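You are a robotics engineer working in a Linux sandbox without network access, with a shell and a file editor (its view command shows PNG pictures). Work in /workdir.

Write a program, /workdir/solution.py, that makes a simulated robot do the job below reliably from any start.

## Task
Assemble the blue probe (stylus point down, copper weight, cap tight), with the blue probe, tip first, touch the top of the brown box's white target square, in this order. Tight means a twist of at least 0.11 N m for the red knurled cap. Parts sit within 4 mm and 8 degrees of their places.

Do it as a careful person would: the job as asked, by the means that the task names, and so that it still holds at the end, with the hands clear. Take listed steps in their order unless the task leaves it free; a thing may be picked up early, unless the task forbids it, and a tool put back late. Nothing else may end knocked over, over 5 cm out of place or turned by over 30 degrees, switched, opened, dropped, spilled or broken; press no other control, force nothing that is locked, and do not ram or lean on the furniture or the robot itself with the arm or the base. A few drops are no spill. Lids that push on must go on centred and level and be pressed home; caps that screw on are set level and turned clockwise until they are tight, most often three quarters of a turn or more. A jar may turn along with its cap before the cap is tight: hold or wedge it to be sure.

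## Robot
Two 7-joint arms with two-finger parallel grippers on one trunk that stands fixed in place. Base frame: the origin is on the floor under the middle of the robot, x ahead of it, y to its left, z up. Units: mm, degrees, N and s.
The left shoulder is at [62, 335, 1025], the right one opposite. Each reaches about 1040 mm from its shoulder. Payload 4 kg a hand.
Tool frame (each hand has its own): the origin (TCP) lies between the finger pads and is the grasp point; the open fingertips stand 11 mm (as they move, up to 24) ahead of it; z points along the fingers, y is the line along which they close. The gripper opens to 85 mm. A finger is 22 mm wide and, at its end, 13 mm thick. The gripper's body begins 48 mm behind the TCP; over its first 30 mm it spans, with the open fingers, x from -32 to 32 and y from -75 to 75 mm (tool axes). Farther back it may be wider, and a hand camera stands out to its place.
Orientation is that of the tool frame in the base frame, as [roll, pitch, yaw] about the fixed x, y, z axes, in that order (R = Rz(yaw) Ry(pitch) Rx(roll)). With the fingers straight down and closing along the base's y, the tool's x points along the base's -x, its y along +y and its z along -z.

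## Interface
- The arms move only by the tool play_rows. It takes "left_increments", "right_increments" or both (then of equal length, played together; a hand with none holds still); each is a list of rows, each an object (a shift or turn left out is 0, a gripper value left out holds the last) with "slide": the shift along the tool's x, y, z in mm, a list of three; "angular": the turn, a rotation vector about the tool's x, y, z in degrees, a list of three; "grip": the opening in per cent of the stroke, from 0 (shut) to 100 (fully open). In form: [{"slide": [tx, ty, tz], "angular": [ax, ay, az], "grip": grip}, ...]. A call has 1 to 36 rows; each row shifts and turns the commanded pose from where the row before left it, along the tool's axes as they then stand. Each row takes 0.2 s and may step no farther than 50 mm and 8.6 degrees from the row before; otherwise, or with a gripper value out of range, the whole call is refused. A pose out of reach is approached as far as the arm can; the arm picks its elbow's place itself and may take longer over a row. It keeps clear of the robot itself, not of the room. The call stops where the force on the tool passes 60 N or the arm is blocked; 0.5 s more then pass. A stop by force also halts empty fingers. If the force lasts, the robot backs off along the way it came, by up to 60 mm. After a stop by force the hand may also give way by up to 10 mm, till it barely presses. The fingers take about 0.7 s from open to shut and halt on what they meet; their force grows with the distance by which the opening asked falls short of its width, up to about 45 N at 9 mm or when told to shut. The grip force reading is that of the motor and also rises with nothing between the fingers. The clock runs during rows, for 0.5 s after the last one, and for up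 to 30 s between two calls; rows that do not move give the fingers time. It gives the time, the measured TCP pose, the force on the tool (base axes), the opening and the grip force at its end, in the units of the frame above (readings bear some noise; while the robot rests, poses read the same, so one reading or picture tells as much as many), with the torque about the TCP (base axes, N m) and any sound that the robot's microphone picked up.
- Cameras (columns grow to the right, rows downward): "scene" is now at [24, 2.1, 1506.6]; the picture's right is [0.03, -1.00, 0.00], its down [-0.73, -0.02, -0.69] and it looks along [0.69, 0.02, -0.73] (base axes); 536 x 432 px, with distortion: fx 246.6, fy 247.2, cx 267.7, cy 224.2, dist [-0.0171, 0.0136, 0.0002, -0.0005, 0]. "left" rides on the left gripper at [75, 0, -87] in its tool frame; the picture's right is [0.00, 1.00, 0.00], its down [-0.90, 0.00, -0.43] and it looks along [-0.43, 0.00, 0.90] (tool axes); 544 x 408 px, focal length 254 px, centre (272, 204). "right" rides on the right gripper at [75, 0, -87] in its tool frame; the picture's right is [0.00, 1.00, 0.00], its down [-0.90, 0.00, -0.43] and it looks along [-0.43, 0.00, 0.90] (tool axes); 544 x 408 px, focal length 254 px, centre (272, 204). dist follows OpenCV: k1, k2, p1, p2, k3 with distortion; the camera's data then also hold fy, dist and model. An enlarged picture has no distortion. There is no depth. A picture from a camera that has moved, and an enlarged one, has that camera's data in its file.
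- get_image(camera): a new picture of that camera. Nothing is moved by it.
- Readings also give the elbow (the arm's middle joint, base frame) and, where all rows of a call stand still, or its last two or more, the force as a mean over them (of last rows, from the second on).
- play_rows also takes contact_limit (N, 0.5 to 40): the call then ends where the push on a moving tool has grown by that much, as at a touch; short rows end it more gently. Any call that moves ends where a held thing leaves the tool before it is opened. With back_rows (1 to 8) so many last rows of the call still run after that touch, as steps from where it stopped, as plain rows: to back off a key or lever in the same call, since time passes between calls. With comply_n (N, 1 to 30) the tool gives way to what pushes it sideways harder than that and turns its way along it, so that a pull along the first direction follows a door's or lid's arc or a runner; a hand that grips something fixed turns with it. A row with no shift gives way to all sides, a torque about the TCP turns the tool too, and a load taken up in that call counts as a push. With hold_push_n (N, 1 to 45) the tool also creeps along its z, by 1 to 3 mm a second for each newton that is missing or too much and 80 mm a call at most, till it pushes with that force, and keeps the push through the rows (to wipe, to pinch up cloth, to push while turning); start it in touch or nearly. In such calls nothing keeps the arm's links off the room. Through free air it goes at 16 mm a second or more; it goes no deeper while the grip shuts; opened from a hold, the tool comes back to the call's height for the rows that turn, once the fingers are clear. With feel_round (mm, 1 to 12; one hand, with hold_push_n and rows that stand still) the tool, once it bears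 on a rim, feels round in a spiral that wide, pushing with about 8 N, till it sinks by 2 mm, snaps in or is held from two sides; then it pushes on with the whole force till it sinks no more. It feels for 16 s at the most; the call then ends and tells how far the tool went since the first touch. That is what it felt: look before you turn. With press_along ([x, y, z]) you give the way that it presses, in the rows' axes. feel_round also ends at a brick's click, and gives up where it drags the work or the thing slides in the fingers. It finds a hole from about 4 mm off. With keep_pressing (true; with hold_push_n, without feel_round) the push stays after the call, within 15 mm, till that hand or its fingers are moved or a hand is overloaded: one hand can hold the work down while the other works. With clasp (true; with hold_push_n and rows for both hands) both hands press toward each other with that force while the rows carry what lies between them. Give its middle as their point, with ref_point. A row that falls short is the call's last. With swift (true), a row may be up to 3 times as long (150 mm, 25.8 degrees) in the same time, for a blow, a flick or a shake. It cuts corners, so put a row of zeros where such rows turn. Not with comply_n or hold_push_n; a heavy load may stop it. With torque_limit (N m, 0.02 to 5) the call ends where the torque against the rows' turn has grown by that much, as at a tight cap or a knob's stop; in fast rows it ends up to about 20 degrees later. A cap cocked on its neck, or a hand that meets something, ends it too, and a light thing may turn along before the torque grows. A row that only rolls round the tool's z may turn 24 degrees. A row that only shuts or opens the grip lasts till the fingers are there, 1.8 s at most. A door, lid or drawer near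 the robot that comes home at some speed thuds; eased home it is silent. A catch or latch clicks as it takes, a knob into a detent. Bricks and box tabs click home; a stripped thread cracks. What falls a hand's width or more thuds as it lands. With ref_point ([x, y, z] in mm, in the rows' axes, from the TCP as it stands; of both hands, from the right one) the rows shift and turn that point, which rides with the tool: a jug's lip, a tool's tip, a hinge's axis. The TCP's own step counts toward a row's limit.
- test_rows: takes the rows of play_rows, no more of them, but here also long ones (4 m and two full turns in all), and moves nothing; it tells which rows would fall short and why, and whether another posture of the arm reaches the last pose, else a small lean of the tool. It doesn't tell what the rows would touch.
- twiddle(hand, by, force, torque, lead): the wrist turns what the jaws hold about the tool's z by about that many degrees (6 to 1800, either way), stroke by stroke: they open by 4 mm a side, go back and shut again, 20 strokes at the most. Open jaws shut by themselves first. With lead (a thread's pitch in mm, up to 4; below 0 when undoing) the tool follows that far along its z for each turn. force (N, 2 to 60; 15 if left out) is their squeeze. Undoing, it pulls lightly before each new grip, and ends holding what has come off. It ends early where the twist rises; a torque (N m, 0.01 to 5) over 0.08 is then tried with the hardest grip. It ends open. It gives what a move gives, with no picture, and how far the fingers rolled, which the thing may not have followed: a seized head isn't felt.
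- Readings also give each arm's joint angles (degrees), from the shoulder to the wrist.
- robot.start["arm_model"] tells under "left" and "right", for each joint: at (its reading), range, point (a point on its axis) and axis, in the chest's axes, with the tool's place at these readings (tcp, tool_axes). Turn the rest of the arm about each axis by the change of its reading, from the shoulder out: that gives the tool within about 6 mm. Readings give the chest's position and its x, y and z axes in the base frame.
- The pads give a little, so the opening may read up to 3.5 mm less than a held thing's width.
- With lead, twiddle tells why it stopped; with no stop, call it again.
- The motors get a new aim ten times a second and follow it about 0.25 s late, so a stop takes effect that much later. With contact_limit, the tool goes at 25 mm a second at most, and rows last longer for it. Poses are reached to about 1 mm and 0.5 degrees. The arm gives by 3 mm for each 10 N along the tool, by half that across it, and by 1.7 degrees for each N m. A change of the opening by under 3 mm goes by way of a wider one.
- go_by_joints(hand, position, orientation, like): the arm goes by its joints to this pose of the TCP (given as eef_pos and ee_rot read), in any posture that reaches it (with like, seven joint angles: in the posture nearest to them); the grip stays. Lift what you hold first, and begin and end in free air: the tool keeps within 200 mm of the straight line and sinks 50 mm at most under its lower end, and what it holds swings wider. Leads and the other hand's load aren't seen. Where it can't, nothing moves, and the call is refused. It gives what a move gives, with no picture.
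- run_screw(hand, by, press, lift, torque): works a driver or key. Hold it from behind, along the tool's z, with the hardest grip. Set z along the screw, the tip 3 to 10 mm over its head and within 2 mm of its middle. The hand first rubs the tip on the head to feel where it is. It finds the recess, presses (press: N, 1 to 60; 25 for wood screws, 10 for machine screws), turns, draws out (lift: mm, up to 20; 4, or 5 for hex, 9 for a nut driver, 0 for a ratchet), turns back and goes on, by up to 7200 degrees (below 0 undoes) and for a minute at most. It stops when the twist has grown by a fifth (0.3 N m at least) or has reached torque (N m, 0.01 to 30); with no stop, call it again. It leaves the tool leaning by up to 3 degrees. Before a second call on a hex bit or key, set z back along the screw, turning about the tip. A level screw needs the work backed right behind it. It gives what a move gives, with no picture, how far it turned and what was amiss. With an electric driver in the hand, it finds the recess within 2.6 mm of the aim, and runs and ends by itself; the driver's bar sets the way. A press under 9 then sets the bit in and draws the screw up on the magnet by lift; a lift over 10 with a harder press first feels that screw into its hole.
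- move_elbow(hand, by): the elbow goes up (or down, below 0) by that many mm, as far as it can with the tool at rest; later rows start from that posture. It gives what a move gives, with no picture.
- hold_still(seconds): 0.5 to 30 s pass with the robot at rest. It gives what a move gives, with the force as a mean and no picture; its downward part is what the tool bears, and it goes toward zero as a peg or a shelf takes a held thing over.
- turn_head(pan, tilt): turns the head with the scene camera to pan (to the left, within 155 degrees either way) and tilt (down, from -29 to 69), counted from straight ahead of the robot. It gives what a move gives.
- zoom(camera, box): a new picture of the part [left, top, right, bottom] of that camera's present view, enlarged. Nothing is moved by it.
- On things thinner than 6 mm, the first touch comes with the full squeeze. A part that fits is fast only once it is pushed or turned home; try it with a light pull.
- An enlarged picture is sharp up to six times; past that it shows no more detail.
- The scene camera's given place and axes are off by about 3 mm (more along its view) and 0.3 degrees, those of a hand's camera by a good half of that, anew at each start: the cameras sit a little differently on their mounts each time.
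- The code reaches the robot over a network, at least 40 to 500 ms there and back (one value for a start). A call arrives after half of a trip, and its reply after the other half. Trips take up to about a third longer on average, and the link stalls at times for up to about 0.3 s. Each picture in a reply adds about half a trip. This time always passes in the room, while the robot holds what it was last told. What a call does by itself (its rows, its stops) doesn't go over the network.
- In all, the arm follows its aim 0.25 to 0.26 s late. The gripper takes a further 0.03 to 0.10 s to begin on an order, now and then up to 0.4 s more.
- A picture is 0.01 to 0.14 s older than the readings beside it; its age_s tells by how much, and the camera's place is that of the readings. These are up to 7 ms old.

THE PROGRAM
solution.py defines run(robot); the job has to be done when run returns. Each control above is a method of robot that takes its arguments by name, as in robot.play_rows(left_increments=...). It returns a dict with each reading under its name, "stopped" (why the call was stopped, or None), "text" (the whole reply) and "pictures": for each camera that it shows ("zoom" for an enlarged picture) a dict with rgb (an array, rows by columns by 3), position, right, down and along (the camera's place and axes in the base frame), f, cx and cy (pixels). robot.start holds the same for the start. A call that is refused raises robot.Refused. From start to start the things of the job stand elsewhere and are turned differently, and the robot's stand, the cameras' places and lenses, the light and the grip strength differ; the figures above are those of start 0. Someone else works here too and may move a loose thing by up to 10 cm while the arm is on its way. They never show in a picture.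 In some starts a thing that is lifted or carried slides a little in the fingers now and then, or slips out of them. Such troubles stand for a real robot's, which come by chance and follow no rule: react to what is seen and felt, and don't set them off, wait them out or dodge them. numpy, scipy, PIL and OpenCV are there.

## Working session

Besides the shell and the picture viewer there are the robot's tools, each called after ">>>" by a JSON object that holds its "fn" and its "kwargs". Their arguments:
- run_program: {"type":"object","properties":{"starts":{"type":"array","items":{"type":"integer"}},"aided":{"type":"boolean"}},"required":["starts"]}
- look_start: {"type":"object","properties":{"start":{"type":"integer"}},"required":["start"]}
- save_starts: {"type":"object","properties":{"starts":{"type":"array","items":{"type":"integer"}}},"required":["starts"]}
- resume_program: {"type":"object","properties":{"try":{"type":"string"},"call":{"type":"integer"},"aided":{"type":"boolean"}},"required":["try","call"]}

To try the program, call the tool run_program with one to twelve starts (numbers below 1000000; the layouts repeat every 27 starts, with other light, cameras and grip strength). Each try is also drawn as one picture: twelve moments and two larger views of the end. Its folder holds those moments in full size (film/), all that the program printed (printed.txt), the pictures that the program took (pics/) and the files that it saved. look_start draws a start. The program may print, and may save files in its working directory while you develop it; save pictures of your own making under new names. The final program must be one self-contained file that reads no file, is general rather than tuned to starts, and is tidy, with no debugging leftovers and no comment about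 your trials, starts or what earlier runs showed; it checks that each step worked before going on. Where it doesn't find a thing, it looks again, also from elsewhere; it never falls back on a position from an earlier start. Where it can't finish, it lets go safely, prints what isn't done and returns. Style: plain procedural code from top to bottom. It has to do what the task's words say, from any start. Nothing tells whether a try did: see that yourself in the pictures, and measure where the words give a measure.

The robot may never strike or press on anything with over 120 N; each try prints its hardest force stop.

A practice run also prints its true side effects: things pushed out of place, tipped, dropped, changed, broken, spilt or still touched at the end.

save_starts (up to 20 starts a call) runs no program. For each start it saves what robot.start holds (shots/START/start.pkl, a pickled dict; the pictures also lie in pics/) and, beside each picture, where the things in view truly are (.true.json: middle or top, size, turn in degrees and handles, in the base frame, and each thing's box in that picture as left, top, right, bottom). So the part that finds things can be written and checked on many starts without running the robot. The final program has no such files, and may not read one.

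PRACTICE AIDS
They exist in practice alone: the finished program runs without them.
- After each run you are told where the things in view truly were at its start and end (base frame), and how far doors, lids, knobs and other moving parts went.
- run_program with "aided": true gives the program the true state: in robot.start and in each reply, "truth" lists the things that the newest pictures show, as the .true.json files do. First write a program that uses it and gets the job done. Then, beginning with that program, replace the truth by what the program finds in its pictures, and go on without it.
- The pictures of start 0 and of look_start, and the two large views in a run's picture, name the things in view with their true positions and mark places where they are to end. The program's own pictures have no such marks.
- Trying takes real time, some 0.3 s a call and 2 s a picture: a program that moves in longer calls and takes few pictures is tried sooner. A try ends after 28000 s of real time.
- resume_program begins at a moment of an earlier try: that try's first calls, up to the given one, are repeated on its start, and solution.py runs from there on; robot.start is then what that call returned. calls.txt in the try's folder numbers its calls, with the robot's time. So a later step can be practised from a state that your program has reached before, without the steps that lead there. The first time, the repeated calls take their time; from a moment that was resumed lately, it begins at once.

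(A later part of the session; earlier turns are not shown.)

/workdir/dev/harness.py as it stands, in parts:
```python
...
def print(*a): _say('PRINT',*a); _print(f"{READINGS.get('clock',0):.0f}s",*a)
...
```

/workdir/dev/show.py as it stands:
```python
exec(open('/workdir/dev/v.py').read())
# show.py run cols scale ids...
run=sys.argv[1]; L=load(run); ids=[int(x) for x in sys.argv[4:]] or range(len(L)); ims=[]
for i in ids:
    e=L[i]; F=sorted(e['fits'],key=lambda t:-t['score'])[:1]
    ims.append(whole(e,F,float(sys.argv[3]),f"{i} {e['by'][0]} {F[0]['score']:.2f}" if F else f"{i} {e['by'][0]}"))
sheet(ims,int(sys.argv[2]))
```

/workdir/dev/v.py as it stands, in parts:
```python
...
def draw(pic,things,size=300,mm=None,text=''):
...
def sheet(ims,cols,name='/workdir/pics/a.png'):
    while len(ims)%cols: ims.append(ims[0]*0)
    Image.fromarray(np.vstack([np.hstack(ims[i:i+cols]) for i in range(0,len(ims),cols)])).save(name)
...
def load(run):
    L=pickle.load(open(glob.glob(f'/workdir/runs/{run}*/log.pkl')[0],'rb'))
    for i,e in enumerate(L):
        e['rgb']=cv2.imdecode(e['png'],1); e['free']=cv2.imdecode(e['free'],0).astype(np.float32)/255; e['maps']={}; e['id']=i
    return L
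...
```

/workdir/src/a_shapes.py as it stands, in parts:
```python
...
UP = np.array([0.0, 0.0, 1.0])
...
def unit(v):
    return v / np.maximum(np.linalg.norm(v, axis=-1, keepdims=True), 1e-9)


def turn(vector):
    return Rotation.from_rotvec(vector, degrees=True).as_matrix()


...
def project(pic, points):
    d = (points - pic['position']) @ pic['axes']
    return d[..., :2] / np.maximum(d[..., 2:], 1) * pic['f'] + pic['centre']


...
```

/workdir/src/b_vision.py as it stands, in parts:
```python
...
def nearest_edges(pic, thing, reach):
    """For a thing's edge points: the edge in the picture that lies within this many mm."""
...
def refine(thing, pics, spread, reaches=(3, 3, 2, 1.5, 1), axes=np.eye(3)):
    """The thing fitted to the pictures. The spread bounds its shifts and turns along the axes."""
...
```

```bash
cd /workdir; sed -n '/closed \[-8.8/,$p' runs/014_start10/log.txt | cut -c1-330 | grep -v 'hold\|spot\| pic ' | head -60; echo; sed -n '/287.7 grip/,/296.4/p' runs/014_start5/log.txt | cut -c1-150;  python dev/show.py 014_start5 4 0.85 1 2 3 4 5 6 12 13 30 31 32 34
```

```text
 162.4 closed [-8.8, -0.0, 20.0] 80.3 true_inhand[-7.6, 0.5, 20.7]
 164.1    #94 play r [728.6, -141.8, 861.7] [-180.0, 11.0, -111.0] F[0.3, -0.6, 0.1] gap 13.3 j[10, 58, -3, 46, -6, 69, -121] 
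 165.7    #95 play r [727.7, -141.3, 989.2] [-175.0, 14.0, -110.0] F[0.8, 0.6, -0.6] gap 13.3 j[10, 48, -2, 44, -7, 75, -121] 
 166.8 grip [-8.7, 0.1, 20.0] 79.6 true_inhand[-7.4, -0.2, 20.9] weight p[734.1, -129.8, 972.2] tilt 93.8 score 0.74 ERR[0.1, 1.2, 1.2] truetilt 87
 168.6    #98 play r [727.8, -142.2, 1049.3] [-172.0, 16.0, -109.0] F[-1.0, 0.4, -0.7] gap 13.3 j[10, 45, -2, 40, -7, 78, -122] 
 168.6 #99 REFUSED go_by_joints it found no way there; nothing moved
 168.6 PRINT Setback: it found no way there; nothing moved
 168.6    #100 test right ok
 170.0    #101 play r [727.8, -142.0, 990.3] [-175.0, 14.0, -110.0] F[-0.3, -0.2, 0.2] gap 13.3 j[9, 48, -5, 44, -5, 74, -122] 
 177.2    #102 play r [728.5, -142.6, 826.9] [180.0, 11.0, -111.0] F[0.7, 0.2, -0.7] gap 13.3 j[9, 60, -4, 49, -6, 64, -120] 
 178.2    #103 play r [728.4, -142.7, 827.0] [180.0, 11.0, -111.0] F[-1.1, 0.2, 1.0] gap 31.5 j[9, 60, -4, 49, -6, 64, -120] 
 180.7    #105 play r [728.1, -142.5, 861.6] [180.0, 11.0, -111.0] F[0.5, 0.2, -0.4] gap 31.5 j[10, 58, -3, 47, -6, 68, -120] 
 182.5    #106 play r [727.9, -141.9, 1035.2] [-172.0, 16.0, -109.0] F[0.0, 0.0, -0.7] gap 31.5 j[10, 45, -2, 43, -7, 76, -121] 
 189.4    #107 go_b r [273.8, -588.2, 1150.4] [-180.0, 0.0, -50.0] F[-0.1, -0.1, 0.5] gap 31.5 j[-47, 2, 3, 84, 0, 92, 0] 
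 189.4 === STEP insert_weight after call 107
 191.9    #110 play r [274.1, -588.1, 1150.3] [180.0, 0.0, -50.0] F[0.5, -0.8, -0.3] gap 85.1 j[-47, 2, 3, 84, 0, 92, 0] 
 191.9    #111 test right ok
 196.9    #112 play r [706.3, -137.0, 974.5] [174.0, -6.0, 62.0] F[-0.3, 0.3, -0.4] gap 85.1 j[6, 51, -30, 45, 24, 78, 34] 
 198.0    #115 test right ok
 202.4    #116 play r [708.4, -138.2, 975.8] [-174.0, -6.0, -29.0] F[0.8, 0.7, 0.3] gap 85.1 j[11, 49, -13, 45, 11, 77, -49] 
 203.5 inspect [732.0, -129.0, 808.0] weight p[733.7, -130.3, 808.0] tilt 89.4 score 0.70 ERR[0.7, 0.7, 1.0] truetilt 90
 203.5 plan right [729.3, -141.9, 826.7] z [0.07, 0.17, -0.98] x [-0.35, -0.92, -0.18]
 203.5    #119 test right ok
 208.3    #120 play r [729.2, -142.3, 976.1] [-178.0, 12.0, -111.0] F[0.5, 0.9, -0.6] gap 85.1 j[10, 52, -4, 38, -5, 80, -123] 
 209.5    #121 play r [729.5, -142.2, 976.1] [-178.0, 12.0, -111.0] F[1.0, -0.5, 0.1] gap 32.0 j[10, 52, -4, 38, -5, 80, -123] 
 214.9    #122 play r [729.3, -142.7, 856.2] [180.0, 10.0, -111.0] F[1.1, 0.4, 0.0] gap 32.0 j[10, 59, -3, 46, -5, 69, -121] 
 216.0 PRINT Setback: the weight is no longer where it was
 217.2    #125 play r [729.4, -142.7, 856.7] [-180.0, 10.0, -111.0] F[-0.9, -0.4, 0.0] gap 49.7 j[10, 58, -3, 46, -5, 69, -121] 
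 219.7    #127 play r [729.8, -142.4, 891.4] [-180.0, 10.0, -111.0] F[-0.4, 0.1, -0.5] gap 49.7 j[10, 57, -3, 42, -6, 74, -122] 
 221.4    #128 play r [729.6, -142.1, 1036.2] [-172.0, 16.0, -109.0] F[0.2, -0.6, 0.4] gap 49.7 j[10, 45, -2, 42, -6, 77, -122] 
 228.4    #129 go_b r [274.3, -587.6, 1150.6] [180.0, 0.0, -50.0] F[0.5, -0.7, 0.0] gap 49.7 j[-47, 2, 2, 84, 0, 92, 0] 
 228.4 === STEP insert_weight after call 129
 230.3    #132 play r [274.4, -587.7, 1150.5] [180.0, 0.0, -50.0] F[0.6, -0.3, 0.1] gap 84.9 j[-47, 2, 2, 84, 0, 92, 0] 
 230.3    #133 test right ok
 235.6    #134 play r [731.6, -108.7, 976.4] [169.0, -11.0, 65.0] F[0.3, 0.0, 0.7] gap 85.0 j[7, 51, -30, 46, 26, 71, 33] 
 236.7    #137 test right ok
 241.3    #138 play r [749.9, -118.2, 977.3] [-167.0, -12.0, -29.0] F[0.5, 0.1, 0.0] gap 85.0 j[11, 49, -14, 47, 12, 66, -50] 
 242.4 inspect [766.0, -97.0, 838.0] weight p[800.9, -102.3, 807.7] tilt 88.9 score 0.68 ERR[-0.1, 0.7, 0.7] truetilt 90
 242.4 plan right [788.3, -101.9, 826.3] z [0.19, -0.01, -0.98] x [-0.98, 0.03, -0.19]
 244.8    #141 play r [749.5, -118.7, 1036.2] [-165.0, -15.0, -29.0] F[-0.6, -0.5, -0.7] gap 84.9 j[11, 45, -16, 44, 13, 69, -50] 
 256.0    #142 go_b r [787.9, -101.5, 1035.7] [174.0, 25.0, 176.0] F[0.0, -1.0, -0.1] gap 85.0 j[18, 48, -1, 38, 5, 67, 157] 
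 257.3    #143 play r [787.9, -101.7, 976.7] [176.0, 22.0, 177.0] F[-0.1, -0.5, 0.1] gap 85.0 j[18, 51, -1, 42, 6, 63, 157] 
 258.7    #144 play r [788.2, -101.6, 976.3] [176.0, 22.0, 177.0] F[0.0, 0.0, -0.3] gap 32.0 j[18, 52, -1, 42, 6, 63, 157] 
 264.2    #145 play r [787.9, -101.7, 856.7] [180.0, 11.0, 178.0] F[-0.2, 0.1, 0.2] gap 32.0 j[18, 69, -2, 23, 5, 77, 158] 
 266.7    #148 play r [787.9, -102.0, 854.9] [180.0, 11.0, 178.0] F[-0.2, -0.4, 0.0] gap 32.0 j[18, 69, -2, 23, 5, 76, 158] ["stopped in row 3 (right hand): the force on the tool changed by as much as was asked; the commanded pose now lies on the row's line, as far along as the tool got"]
 266.7 PRINT Setback: the right hand was stopped on its way down
 267.7    #149 play r [787.9, -102.0, 854.8] [180.0, 11.0, 178.0] F[1.1, -0.5, -0.2] gap 50.1 j[18, 69, -2, 23, 5, 76, 158] 
 270.2    #151 play r [787.9, -101.8, 888.7] [180.0, 11.0, 178.0] F[0.7, 0.5, -0.1] gap 50.1 j[18, 69, -2, 16, 5, 83, 158] 
 271.9    #152 play r [789.3, -101.8, 1035.3] [174.0, 25.0, 176.0] F[1.2, 0.9, 0.1] gap 50.1 j[17, 49, -3, 38, 7, 67, 156] 
 280.6    #153 go_b r [273.4, -588.3, 1150.6] [-180.0, -0.0, -50.0] F[0.5, -0.3, -0.5] gap 50.1 j[-46, 2, 4, 84, 0, 92, 1] 
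 280.6 PRINT Not done: put the weight in

 287.7 grip [-0.4, -0.0, 14.2] -0.4 true_inhand[1.8, -0.7, 15.7] cap p[559.9, 39.3, 937.5] tilt 0.2 score 0.71 ERR[-2.1, -0.7, 1.5] truetilt 0
 289.3    #169 play r [560.3, 39.3, 951.8] [-180.0, 0.0, -0.0] F[1.0, 0.1, 0.7] gap 30.5 j[28, 49, -19, 50, 14, 82, -43] 
 290.8    #170 play r [560.3, 39.9, 942.6] [-180.0, 0.0, -0.0] F[0.1, 0.4, 0.9] gap 30.5 j[28, 49, -19, 51, 14, 81, -44] ["stopped in row 2 (right han
 292.2    #171 play r [560.1, 39.9, 942.4] [-180.0, 0.0, -0.0] F[-0.4, -0.5, 0.3] gap 30.5 j[28, 49, -19, 51, 14, 81, -44] ["stopped in row 3 (right h
 293.1    #172 play r [561.1, 39.9, 946.8] [-180.0, 0.0, -0.0] F[-0.4, 0.6, -0.5] gap 30.5 j[28, 49, -19, 50, 14, 81, -43] 
 294.0    #173 play r [561.0, 39.9, 944.1] [-180.0, 0.0, -0.0] F[-0.3, -0.5, -0.2] gap 30.5 j[28, 49, -19, 50, 14, 81, -44] 
 295.5    #174 play r [561.1, 40.0, 942.9] [-180.0, 0.0, -0.0] F[1.4, -0.5, 0.1] gap 30.5 j[28, 49, -19, 50, 14, 81, -44] ["stopped in row 4 (right ha
 296.4    #175 play r [560.8, 40.1, 948.3] [-180.0, 0.0, -0.0] F[0.3, -0.3, -0.5] gap 30.5 j[29, 49, -19, 50, 14, 82, -43] 
```

View /workdir/pics/a.png

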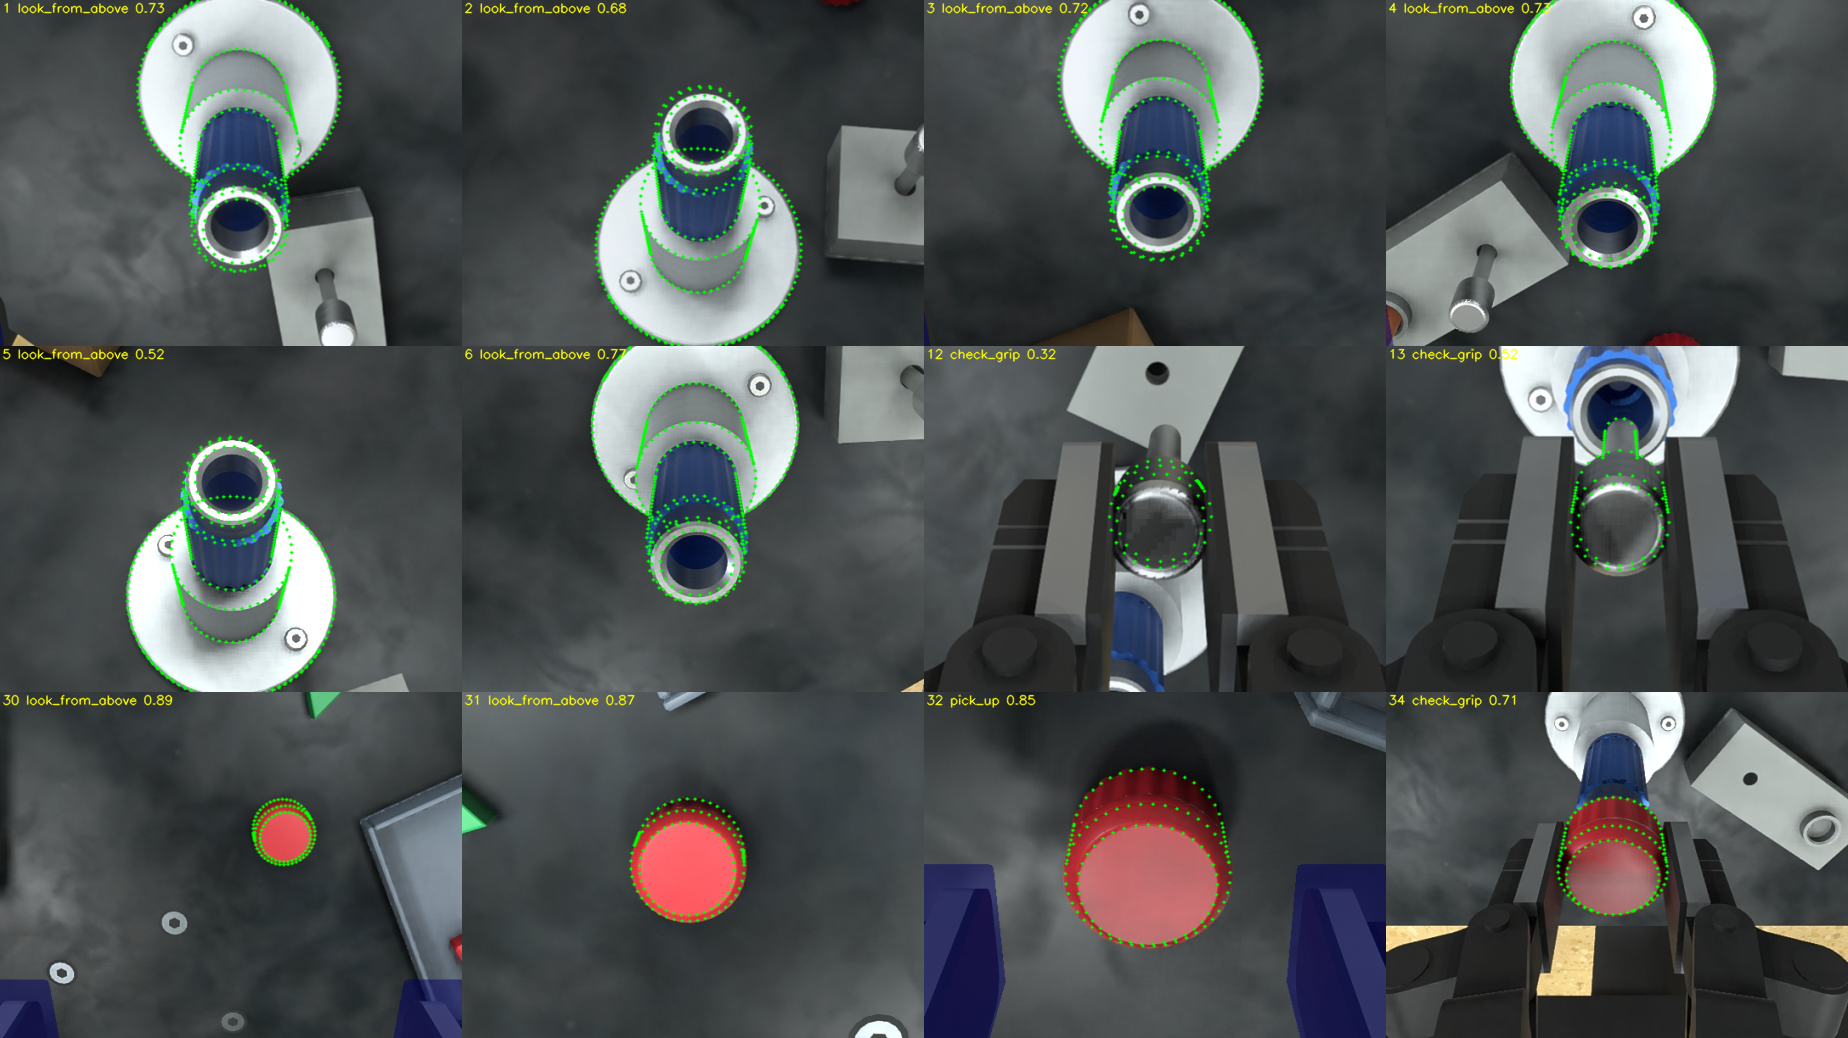

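```bash
cd /workdir; cat > dev/shapefit.py <<'E'
exec(open('/workdir/dev/v.py').read())
from scipy.optimize import least_squares
np.set_printoptions(precision=2,suppress=True,linewidth=160)
def corrected(pic, error): return dict(pic, position=pic['position'] + pic['axes'] @ error[:3], axes=pic['axes'] @ turn(error[3:]))
def build(verts,secs,rings,grain):
    return dict(grain=grain,rounds=[(verts[a][0],verts[b][0],verts[a][1],verts[b][1],c) for a,b,c in secs],rings=[tuple(verts[i]) for i in rings])
def weights(pts,verts,secs,rings):
    zr=np.c_[pts[:,2],np.hypot(pts[:,0],pts[:,1])]; W=np.zeros((len(pts),len(verts)))
    for k,q in enumerate(zr):
        d=np.linalg.norm(verts-q,axis=1)
        if d.min()<1e-6: W[k,d.argmin()]=1; continue
        for a,b,_ in secs:
            t=(q[0]-verts[a][0])/(verts[b][0]-verts[a][0])
            if 0<=t<=1 and abs(verts[a][1]*(1-t)+verts[b][1]*t-q[1])<1e-6: W[k,a]=1-t; W[k,b]=t; break
    return W
def bundle(verts,secs,rings,grain,param,vs,arrange,spread,reaches):
    "verts=param(v); arrange(x)->[(pic,p,R)]"
    nv=len(vs); sp=np.r_[vs,spread]; x=np.zeros(len(sp))
    for reach in reaches:
        V=param(x[:nv]); S=build(V,secs,rings,grain); M=[]
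        for pic,p,R in arrange(x[nv:]):
            pts,found,normals,w=nearest_edges(pic,dict(shape=S,p=p,R=R),reach); M.append((pts,found,normals,w,weights(pts,V,secs,rings)))
        def misses(x):
            dV=param(x[:nv])-V; out=[]
            for (pic,p,R),(pts,found,normals,w,W) in zip(arrange(x[nv:]),M):
                d=W@dV; q=pts+np.c_[unit(pts[:,:2])*d[:,1:],d[:,0]]
                out.append((((project(pic,p+q@R.T)-pic['centre'])/pic['f']-found)*normals).sum(1))
            return np.concatenate(out)
        m=misses(x); tr=np.concatenate([a[3] for a in M])*400/reach**2
        J=np.column_stack([(misses(x+0.01*e)-m)/0.01 for e in np.eye(len(x))]); c=np.zeros(len(x))
        for _ in range(6):
            Wt=J.T*tr/(1+((m+J@c)/(reach/3))**2); c=-np.linalg.solve(Wt@J+np.diag(sp**-2),Wt@m+x/sp**2)
        x+=c
    r=m+J@c; W=np.vstack([a[4] for a in M]); w=np.concatenate([a[3]*len(a[3]) for a in M])
    for i,v in enumerate(param(x[:nv])):
        k=W[:,i]>0.999
        if k.any(): print('  vertex',v,'n',k.sum(),'merit %.2f'%w[k].mean(),'mad %.2f'%np.median(np.abs(r[k])))
    return param(x[:nv]),x[nv:]
E
cat > dev/t3.py <<'E'
exec(open('/workdir/dev/shapefit.py').read())
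runs=['013_start0','014_start1','014_start5','014_start10']; Ls=[load(r) for r in runs]
secs=[(0,1,None),(2,3,'steel'),(4,5,'blue'),(6,7,None),(7,8,None)]; rings=[9]
def param(v):
    return np.array([(-88,40+v[0]),(-84+v[1],40+v[0]),(-84+v[1],19+v[2]),(-28+v[3],19+v[2]),(-28+v[3],12.8+v[4]),(18+v[5],12.8+v[4]),(18+v[5],11.7+v[6]),(28.2+v[7]+v[10],11.7+v[6]),(29+v[7],10.9+v[8]),(29+v[7],8.8+v[9])])
P=[np.array(L[1]['truth']['blue probe']['centre'])+UP*9 for L in Ls]
def arrange(x):
    out=[]
    for k,L in enumerate(Ls):
        y=x[k*15:k*15+15]
        for e in L[1:7]: out.append((corrected(e,y[3:9] if e['camera']=='left' else y[9:]),P[k]+y[:3],np.eye(3)))
    return out
V,x=bundle(None,secs,rings,1.2,param,[2]*10+[0.3],arrange,([0.5,0.5,0.1]+[2,2,2,.2,.2,.2]*2)*4,(5,4,3,2,2,1.5,1,1,0.7,0.7))
print(x.reshape(4,15))
S=build(V,secs,rings,1.2); ims=[draw(pic,[dict(shape=S,p=p,R=R)],size=460) for pic,p,R in arrange(x)[12:18]]
ims+=[draw(pic,[dict(shape=S,p=p+UP*0,R=R)],size=460) for pic,p,R in arrange(x)[0:2]]
sheet(ims,4)
E
python dev/t3.py
```

```text
  vertex [-88.    39.66] n 750 merit 0.43 mad 0.38
  vertex [-82.28  39.66] n 2170 merit 0.51 mad 0.26
  vertex [-82.28  18.88] n 478 merit 0.55 mad 0.16
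  vertex [-27.25  18.88] n 783 merit 0.38 mad 0.16
  vertex [-27.25  12.8 ] n 343 merit 0.64 mad 0.11
  vertex [18.4 12.8] n 494 merit 0.42 mad 0.34
  vertex [18.4  10.76] n 290 merit 0.46 mad 0.17
  vertex [28.81 10.76] n 207 merit 0.61 mad 0.17
  vertex [29.37 10.88] n 624 merit 0.58 mad 0.21
  vertex [29.37  8.09] n 480 merit 0.47 mad 0.36
[[-0.31 -0.55 -0.02  0.24  0.11  0.25 -0.15 -0.01  0.06 -0.4   0.03  0.58  0.11  0.05  0.09]
 [ 0.48  0.43  0.01  1.33  1.23 -1.51 -0.08  0.09 -0.01 -0.95  1.06  1.07 -0.12  0.1  -0.06]
 [-0.46 -0.16 -0.01 -0.37  0.65 -2.78 -0.    0.02 -0.11  0.96 -0.19  0.96 -0.01  0.13 -0.09]
 [-0.45 -0.12  0.04  0.56  0.69 -1.5  -0.12 -0.26  0.16 -0.15  1.58 -2.14  0.18  0.03  0.13]]
```

View /workdir/pics/a.png

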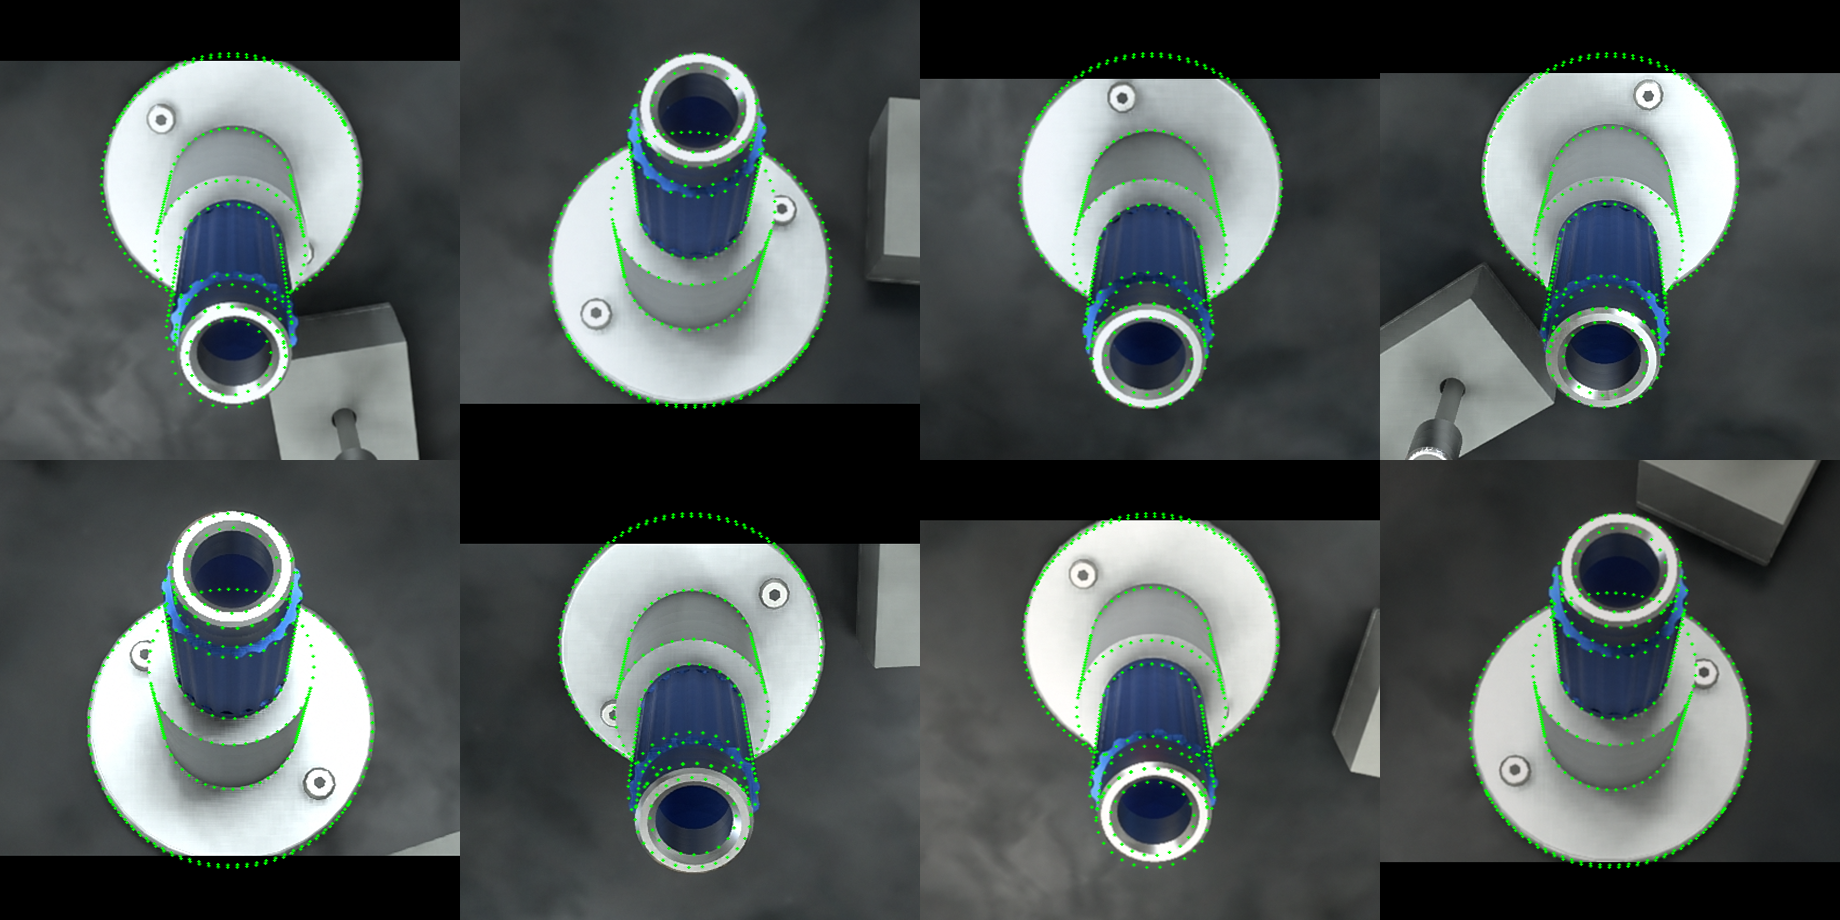

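```bash
cd /workdir; cat > dev/t4.py <<'E'
exec(open('/workdir/dev/shapefit.py').read())
S=dict(grain=1.2,rings=[(29.4,8.4)],rounds=[(-88,-82.3,39.7,39.7,None),(-82.3,-27.3,18.9,18.9,'steel'),(-27.3,18.4,12.8,12.8,'blue'),(18.4,29.4,10.85,10.85,None)])
for r in ['013_start0','014_start1','014_start5','014_start10']:
    L=load(r); P=np.array(L[1]['truth']['blue probe']['centre'])+UP*9.
    print(r)
    for e in L[1:7]:
        t=dict(shape=S,p=P,R=np.eye(3)); p,R=e['tool'][e['camera']]
        f=refine(t,[e],(5,5,5,.01,.01,.01),(6,5,4,3,2,1.5,1,1),axes=e['axes']); 
        g=refine(f,[e],(5,5,5,1,1,.01),(2,1.5,1,1))
        print(e['id'],e['camera'],'cam-axes shift',(f['p']-P)@e['axes'],'world',f['p']-P,'score %.2f'%f['score'],'tilt',np.degrees(g['R'][:2,2]),'cam in tool',(e['position']-p)@R, Rotation.from_matrix(R.T@e['axes']).as_rotvec(degrees=True))
E
python dev/t4.py; head -30 runs/014_start5/log.txt | cut -c1-150; cat runs/014_start5/pics/*zoom.json | head -c 900
```

```text
013_start0
1 left cam-axes shift [ 0.31 -1.36 -0.8 ] world [1.29 0.94 0.14] score 0.80 tilt [-0.04 -0.1 ] cam in tool [ 75.22   0.27 -86.8 ] [-19.93 -19.98  88.39]
2 left cam-axes shift [ 0.42 -0.77  1.1 ] world [ 0.71 -0.85 -0.87] score 0.60 tilt [0.04 0.09] cam in tool [ 74.76  -0.21 -86.61] [-20.02 -19.95  88.37]
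3 left cam-axes shift [ 0.01 -1.03 -0.28] world [-0.25 -1.02 -0.19] score 0.69 tilt [0.04 0.14] cam in tool [ 75.07  -0.22 -86.34] [-19.94 -20.01  88.41]
4 right cam-axes shift [-0.48  0.72  0.49] world [-0.15 -0.96 -0.2 ] score 0.73 tilt [0.15 0.08] cam in tool [ 74.54  -0.72 -88.29] [-19.95 -19.95  88.36]
5 right cam-axes shift [0.5  0.78 0.23] world [-0.3  -0.81 -0.42] score 0.37 tilt [0.19 0.01] cam in tool [ 75.34   0.16 -88.87] [-20.04 -19.97  88.42]
6 right cam-axes shift [ 0.8   0.31 -0.04] world [-0.73 -0.45  0.08] score 0.59 tilt [ 0.03 -0.11] cam in tool [ 75.26   0.45 -88.71] [-20.03 -19.99  88.39]
014_start1
1 left cam-axes shift [-1.66 -1.9   1.07] world [-0.43  2.04 -1.78] score 0.78 tilt [ 0.01 -0.07] cam in tool [ 74.79  -0.26 -86.7 ] [-19.88 -19.9   88.47]
2 left cam-axes shift [-1.49 -1.19  2.06] world [ 2.15  0.61 -1.69] score 0.65 tilt [ 0.04 -0.13] cam in tool [ 74.13   0.45 -87.  ] [-20.   -20.11  88.52]
3 left cam-axes shift [-2.11 -2.04  1.32] world [ 1.83 -1.65 -2.07] score 0.81 tilt [-0.02 -0.12] cam in tool [ 75.42   0.48 -86.57] [-19.97 -20.12  88.47]
4 right cam-axes shift [ 1.38 -1.94 -0.94] world [0.58 2.47 0.32] score 0.73 tilt [ 0.12 -0.27] cam in tool [ 75.66   0.76 -88.56] [-19.95 -19.88  88.47]
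5 right cam-axes shift [ 0.6  -2.25 -1.39] world [1.84 0.53 1.93] score 0.75 tilt [-0.1 -0.2] cam in tool [ 75.96  -0.53 -87.68] [-19.91 -19.96  88.48]
6 right cam-axes shift [-0.57 -1.24 -2.75] world [ 1.85 -1.25  2.1 ] score 0.79 tilt [-0.19  0.07] cam in tool [ 74.71  -1.14 -88.01] [-19.96 -20.06  88.41]
014_start5
1 left cam-axes shift [ 1.02 -1.08  2.07] world [ 0.79 -0.66 -2.33] score 0.79 tilt [-0.02 -0.1 ] cam in tool [ 75.26   0.47 -86.54] [-19.86 -20.08  88.4 ]
2 left cam-axes shift [ 0.71 -0.42  2.8 ] world [ 0.6  -1.17 -2.61] score 0.72 tilt [ 0.02 -0.17] cam in tool [ 75.13   0.3  -86.43] [-20.01 -20.01  88.51]
3 left cam-axes shift [ 0.63 -0.8   2.51] world [-0.51  0.52 -2.61] score 0.78 tilt [ 0.15 -0.04] cam in tool [ 75.4   -0.31 -86.2 ] [-20.09 -20.11  88.43]
4 right cam-axes shift [-2.21 -0.43 -2.24] world [-2.55  0.43  1.85] score 0.77 tilt [ 0.08 -0.29] cam in tool [ 75.24  -0.96 -88.36] [-19.87 -19.9   88.4 ]
5 right cam-axes shift [-1.74  0.38 -0.94] world [-1.53  1.02  0.82] score 0.57 tilt [-0.01 -0.2 ] cam in tool [ 75.    -0.19 -88.63] [-19.95 -19.99  88.52]
6 right cam-axes shift [-0.71  0.94 -1.98] world [0.43 0.56 2.2 ] score 0.79 tilt [-0.1   0.05] cam in tool [ 74.54   0.51 -88.61] [-20.05 -20.09  88.35]
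014_start10
1 left cam-axes shift [-0.09 -0.61  1.02] world [-0.    0.14 -1.18] score 0.73 tilt [-0.11 -0.08] cam in tool [ 74.75  -0.36 -86.33] [-20.03 -20.01  88.44]
2 left cam-axes shift [ 1.51 -0.44  2.21] world [ 0.28 -1.79 -2.02] score 0.79 tilt [-0.04  0.2 ] cam in tool [ 74.07   0.36 -86.8 ] [-19.96 -19.93  88.4 ]
3 left cam-axes shift [ 0.77 -2.55  0.63] world [-1.09 -1.88 -1.67] score 0.75 tilt [0.06 0.23] cam in tool [ 75.36   0.32 -86.4 ] [-19.96 -20.01  88.44]
4 right cam-axes shift [ 0.14 -0.12 -0.29] world [0.01 0.23 0.25] score 0.81 tilt [0.07 0.09] cam in tool [ 75.92   0.66 -88.58] [-20.01 -20.01  88.4 ]
5 right cam-axes shift [-0.13 -0.74  1.08] world [ 0.73  0.67 -0.86] score 0.63 tilt [0.06 0.02] cam in tool [ 76.74  -0.75 -87.95] [-20.03 -19.93  88.43]
6 right cam-axes shift [-0.46  0.19  0.28] world [ 0.1   0.55 -0.09] score 0.73 tilt [-0.01  0.11] cam in tool [ 74.68  -1.56 -88.43] [-19.95 -19.91  88.4 ]
   0.0 === STEP calibrate after call 0
   8.2    #1 go_b l [273.6, 588.2, 1150.4] [-180.0, 0.0, 50.0] F[0.1, -0.3, 0.3] gap 85.2 j[-47, 2, 3, 84, 0, 92, 0] 
  16.2    #2 go_b r [273.4, -588.5, 1149.7] [180.0, 0.0, -50.0] F[0.5, -0.5, 0.0] gap 85.4 j[-49, 2, 1, 84, 0, 92, 0] 
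  16.2 pic 0 scene survey<pictures_near<spot
  16.2 spot stand p[560.5, 41.9, 888.0] tilt 0.0 score 0.88 ERR[0.5, 1.9, -0.0] truetilt 0
  16.2    #4 test left ok
  22.4    #5 play l [561.5, 40.7, 974.2] [-180.0, -0.0, 45.0] F[0.2, 0.0, 0.6] gap 85.2 j[18, 42, -25, 60, 17, 80, -85] 
  23.6 pic 1 left look_from_above<calibrate<run
  23.6    #8 test left ok
  27.6    #9 play l [498.3, 79.3, 973.8] [-180.0, -40.0, -30.0] F[-0.8, 0.3, 0.1] gap 85.2 j[7, 13, -26, 123, 57, 7, -55] 
  28.8 pic 2 left look_from_above<calibrate<run
  30.5    #12 play l [498.7, 78.7, 1035.4] [-180.0, -40.0, -30.0] F[0.1, -0.7, 0.4] gap 85.2 j[-19, 12, -56, 115, 36, 20, -32] 
  36.8    #13 go_b l [560.7, 41.3, 1034.8] [-180.0, 0.0, -106.0] F[-0.7, -0.1, -0.3] gap 85.2 j[29, 38, -1, 52, 1, 88, 75] 
  38.1    #14 play l [559.1, 43.2, 974.8] [-180.0, 0.0, -106.0] F[0.1, 0.5, 1.2] gap 85.2 j[28, 39, -2, 62, 1, 78, 74] 
  39.3 pic 3 left look_from_above<calibrate<run
  41.0    #17 play l [561.1, 43.5, 1033.5] [-180.0, 0.0, -106.0] F[0.8, 1.4, -0.1] gap 85.2 j[28, 38, -2, 53, 1, 87, 74] 
  45.6    #18 go_b l [273.7, 587.5, 1149.6] [180.0, 0.0, 50.0] F[-0.1, -0.7, 0.8] gap 85.2 j[-42, 2, 9, 84, 0, 92, 1] 
  45.6    #19 test right ok
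  52.1    #20 play r [560.3, 43.9, 973.5] [-180.0, 0.0, 112.0] F[0.9, 0.5, -1.0] gap 85.4 j[23, 53, -39, 44, 30, 90, 61] 
  53.3 pic 4 right look_from_above<calibrate<run
  53.3    #23 test right ok
  57.4    #24 play r [500.6, -1.9, 975.9] [-180.0, -40.0, 37.0] F[-1.5, 0.7, -1.1] gap 85.4 j[27, 17, -11, 116, 21, 7, -20] 
  58.6 pic 5 right look_from_above<calibrate<run
  58.6    #27 test right ok
  62.6    #28 play r [561.0, 42.5, 976.4] [180.0, -0.0, -38.0] F[0.3, -0.1, 0.0] gap 85.4 j[38, 47, 6, 46, -4, 85, -72] 
  63.9 pic 6 right look_from_above<calibrate<run
  63.9 calib stand p[559.9, 39.8, 887.4] tilt 0.0 score 0.88 ERR[-0.1, -0.2, -0.6] truetilt 0 {'scene': [2.0, 1.01, -0.1, 0.0, 0.0, 0.0], 'right': [1.
  63.9 === STEP insert_stylus after call 30
  67.4    #31 play r [563.0, 41.0, 1036.2] [-177.0, -1.0, -38.0] F[0.9, 0.3, -1.2] gap 85.4 j[38, 44, 6, 41, -4, 91, -72] 
  72.2    #32 go_b r [273.5, -587.7, 1150.3] [-180.0, -0.0, -50.0] F[0.3, -0.2, -0.9] gap 85.4 j[-45, 2, 5, 84, 0, 92, 1] 
{"position": [21.4, 7.0, 1502.9], "right": [0.0905, -0.9959, 0.0], "down": [-0.7549, -0.0686, -0.6522], "along": [0.6496, 0.059, -0.758], "f": 926.0, "cx": 266.5, "cy": 269.6, "age_s": 0.027}{"position": [614.8, 93.2, 1061.5], "right": [0.7028, -0.7114, -0.0006], "down": [-0.6432, -0.6357, 0.4268], "along": [-0.304, -0.2996, -0.9043], "f": 788.8, "cx": 279.8, "cy": 236.6, "age_s": 0.028}{"position": [499.6, 78.2, 1088.0], "right": [-0.5038, -0.8638, -0.0024], "down": [-0.836, 0.4883, -0.2502], "along": [0.2172, -0.124, -0.9682], "f": 884.9, "cx": 266.8, "cy": 285.9, "age_s": 0.032}{"position": [539.1, -29.7, 1061.1], "right": [-0.9633, 0.2683, -0.0017], "down": [0.2413, 0.8687, 0.4325], "along": [0.1176, 0.4163, -0.9016], "f": 788.8, "cx": 279.8, "cy": 239.7, "age_s": 0.027}{"position":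 [531.4, 113.2, 1061.8], "right": [0.9273, 0.3744, -0.0038], "down": [0.3393, -0.836, 0.4314], "along":
```

```bash
cd /workdir; cat > dev/t5.py <<'E'
exec(open('/workdir/dev/shapefit.py').read())
for r in ['013_start0','014_start1','014_start5','014_start10']:
    L=load(r)
    for h in ('left','right'):
        D=[]
        for e in L:
            if e['camera']==h:
                p,R=e['tool'][h]; D.append(np.r_[p,e['position']-p-R@[75,0,-87]])
        D=np.array(D); print(r,h,len(D),'mean',D[:,3:].mean(0),'sd',D[:,3:].std(0))
        if r=='014_start5' and h=='right': print(D)
for h in ('left','right'):
    D=[]
    for s in range(40):
        d=pickle.load(open(f'/workdir/shots/{s}/start.pkl','rb')); R=Rotation.from_euler('xyz',d[h+'_ee_rot'],degrees=True).as_matrix(); p=np.array(d[h+'_eef_pos'])
        D.append(np.r_[d['pictures'][h]['position']-p-R@[75,0,-87], np.array(d['arm_model'][h]['tcp'])+d['chest position']-p])
    D=np.array(D); print(h,D.mean(0),D.std(0))
E
python dev/t5.py
```

```text
013_start0 left 25 mean [ 0.09 -0.13  0.54] sd [0.3  0.16 0.41]
013_start0 right 13 mean [-1.02 -0.87  1.85] sd [0.64 0.38 0.34]
014_start1 left 20 mean [-1.34 -0.38  0.58] sd [0.63 0.7  0.46]
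014_start1 right 16 mean [-0.4   0.85  0.64] sd [0.38 0.55 0.64]
014_start5 left 11 mean [0.44 0.01 0.91] sd [0.2  0.32 0.9 ]
014_start5 right 20 mean [-0.69 -1.21  1.22] sd [0.62 0.53 0.2 ]
[[ 560.3    43.4   973.7    -0.97   -0.13    1.36]
 [ 501.1    -1.9   976.2    -0.95   -0.48    1.24]
 [ 560.7    42.5   976.2    -0.68   -0.11    1.61]
 [ 538.4   -31.8   975.2     0.34   -0.64    1.21]
 [ 535.6   -30.5   975.2    -1.43   -1.59    1.17]
 [ 529.7   -81.9   972.6     0.15   -0.81    1.28]
 [ 506.9   -76.5   973.4    -1.12   -1.7     1.04]
 [ 610.    -71.8   976.8     0.31   -1.04    1.25]
 [ 634.7   -74.6   974.7    -1.5    -1.68    1.31]
 [ 635.6   -74.9   858.1    -0.56   -1.17    1.01]
 [ 648.4  -129.7   974.1     0.08   -1.3     1.43]
 [ 668.3  -138.1   973.6    -1.71   -1.38    1.32]
 [ 677.1  -136.3   855.3    -0.4    -1.82    1.12]
 [ 676.   -137.1   981.3    -0.55   -1.48    1.53]
 [ 560.3    39.3   951.7    -1.19   -1.43    1.44]
 [ 649.4  -131.4   972.9    -0.02   -0.78    1.21]
 [ 669.   -140.    975.     -1.44   -1.77    0.97]
 [ 676.6  -135.6   856.2    -0.36   -1.59    0.85]
 [ 674.8  -137.6   981.6    -0.59   -1.58    1.17]
 [ 558.7    40.3   953.2    -1.14   -1.81    0.9 ]]
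014_start10 left 7 mean [-0.64  0.32 -0.36] sd [0.2  0.39 0.28]
014_start10 right 15 mean [0.14 0.97 2.8 ] sd [0.27 0.38 0.56]
left [-0.1  -0.04 -0.52  0.02 -0.07  0.01] [0.34 0.32 0.17 0.16 0.16 0.15]
right [-0.01  0.05  1.39 -0.03 -0.04 -0.01] [0.73 0.76 0.23 0.16 0.13 0.15]
```

```bash
cd /workdir; cat >> dev/v.py <<'E'
_c,_s=np.cos(np.radians(25.5)),np.sin(np.radians(25.5))
MOUNT=np.column_stack([[0,1,0],[-_c,0,-_s],[-_s,0,_c]])
def nominal(L):
    for e in L:
        if e['camera']!='scene':
            p,R=e['tool'][e['camera']]; e['position']=p+R@[75,0,-87]; e['axes']=R@MOUNT
    return L
E
sed -i 's/Ls=\[load(r) for r in runs\]/Ls=[nominal(load(r)) for r in runs]/; s/(5,4,3,2,2,1.5,1,1,0.7,0.7)/(6,5,4,3,2,2,1.5,1,1,0.7,0.7,0.5)/' dev/t3.py; python dev/t3.py
```

```text
  vertex [-88.    39.78] n 747 merit 0.39 mad 0.37
  vertex [-83.1   39.78] n 2170 merit 0.49 mad 0.18
  vertex [-83.1   18.91] n 480 merit 0.59 mad 0.12
  vertex [-28.11  18.91] n 782 merit 0.44 mad 0.09
  vertex [-28.11  12.85] n 342 merit 0.74 mad 0.06
  vertex [18.04 12.85] n 480 merit 0.41 mad 0.25
  vertex [18.04 10.92] n 307 merit 0.57 mad 0.07
  vertex [28.83 10.92] n 648 merit 0.69 mad 0.12
  vertex [28.88 10.92] n 648 merit 0.69 mad 0.11
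  vertex [28.88  7.18] n 432 merit 0.71 mad 0.09
[[ 0.    0.02  0.   -0.09  0.23  0.61 -0.13 -0.07  0.07 -0.66  0.3  -0.99  0.11  0.09  0.12]
 [ 0.35 -0.41  0.1   1.85  1.44 -1.37 -0.02 -0.01 -0.   -0.48  0.67  2.64 -0.16 -0.07  0.16]
 [ 0.05 -0.02 -0.02 -1.13  0.32 -2.12 -0.02  0.05 -0.26  1.3  -0.58  1.75 -0.19 -0.02 -0.08]
 [-0.45 -0.56 -0.06 -0.01  0.61 -0.52 -0.15 -0.08  0.08 -0.25  0.22 -0.87  0.    0.01  0.05]]
```

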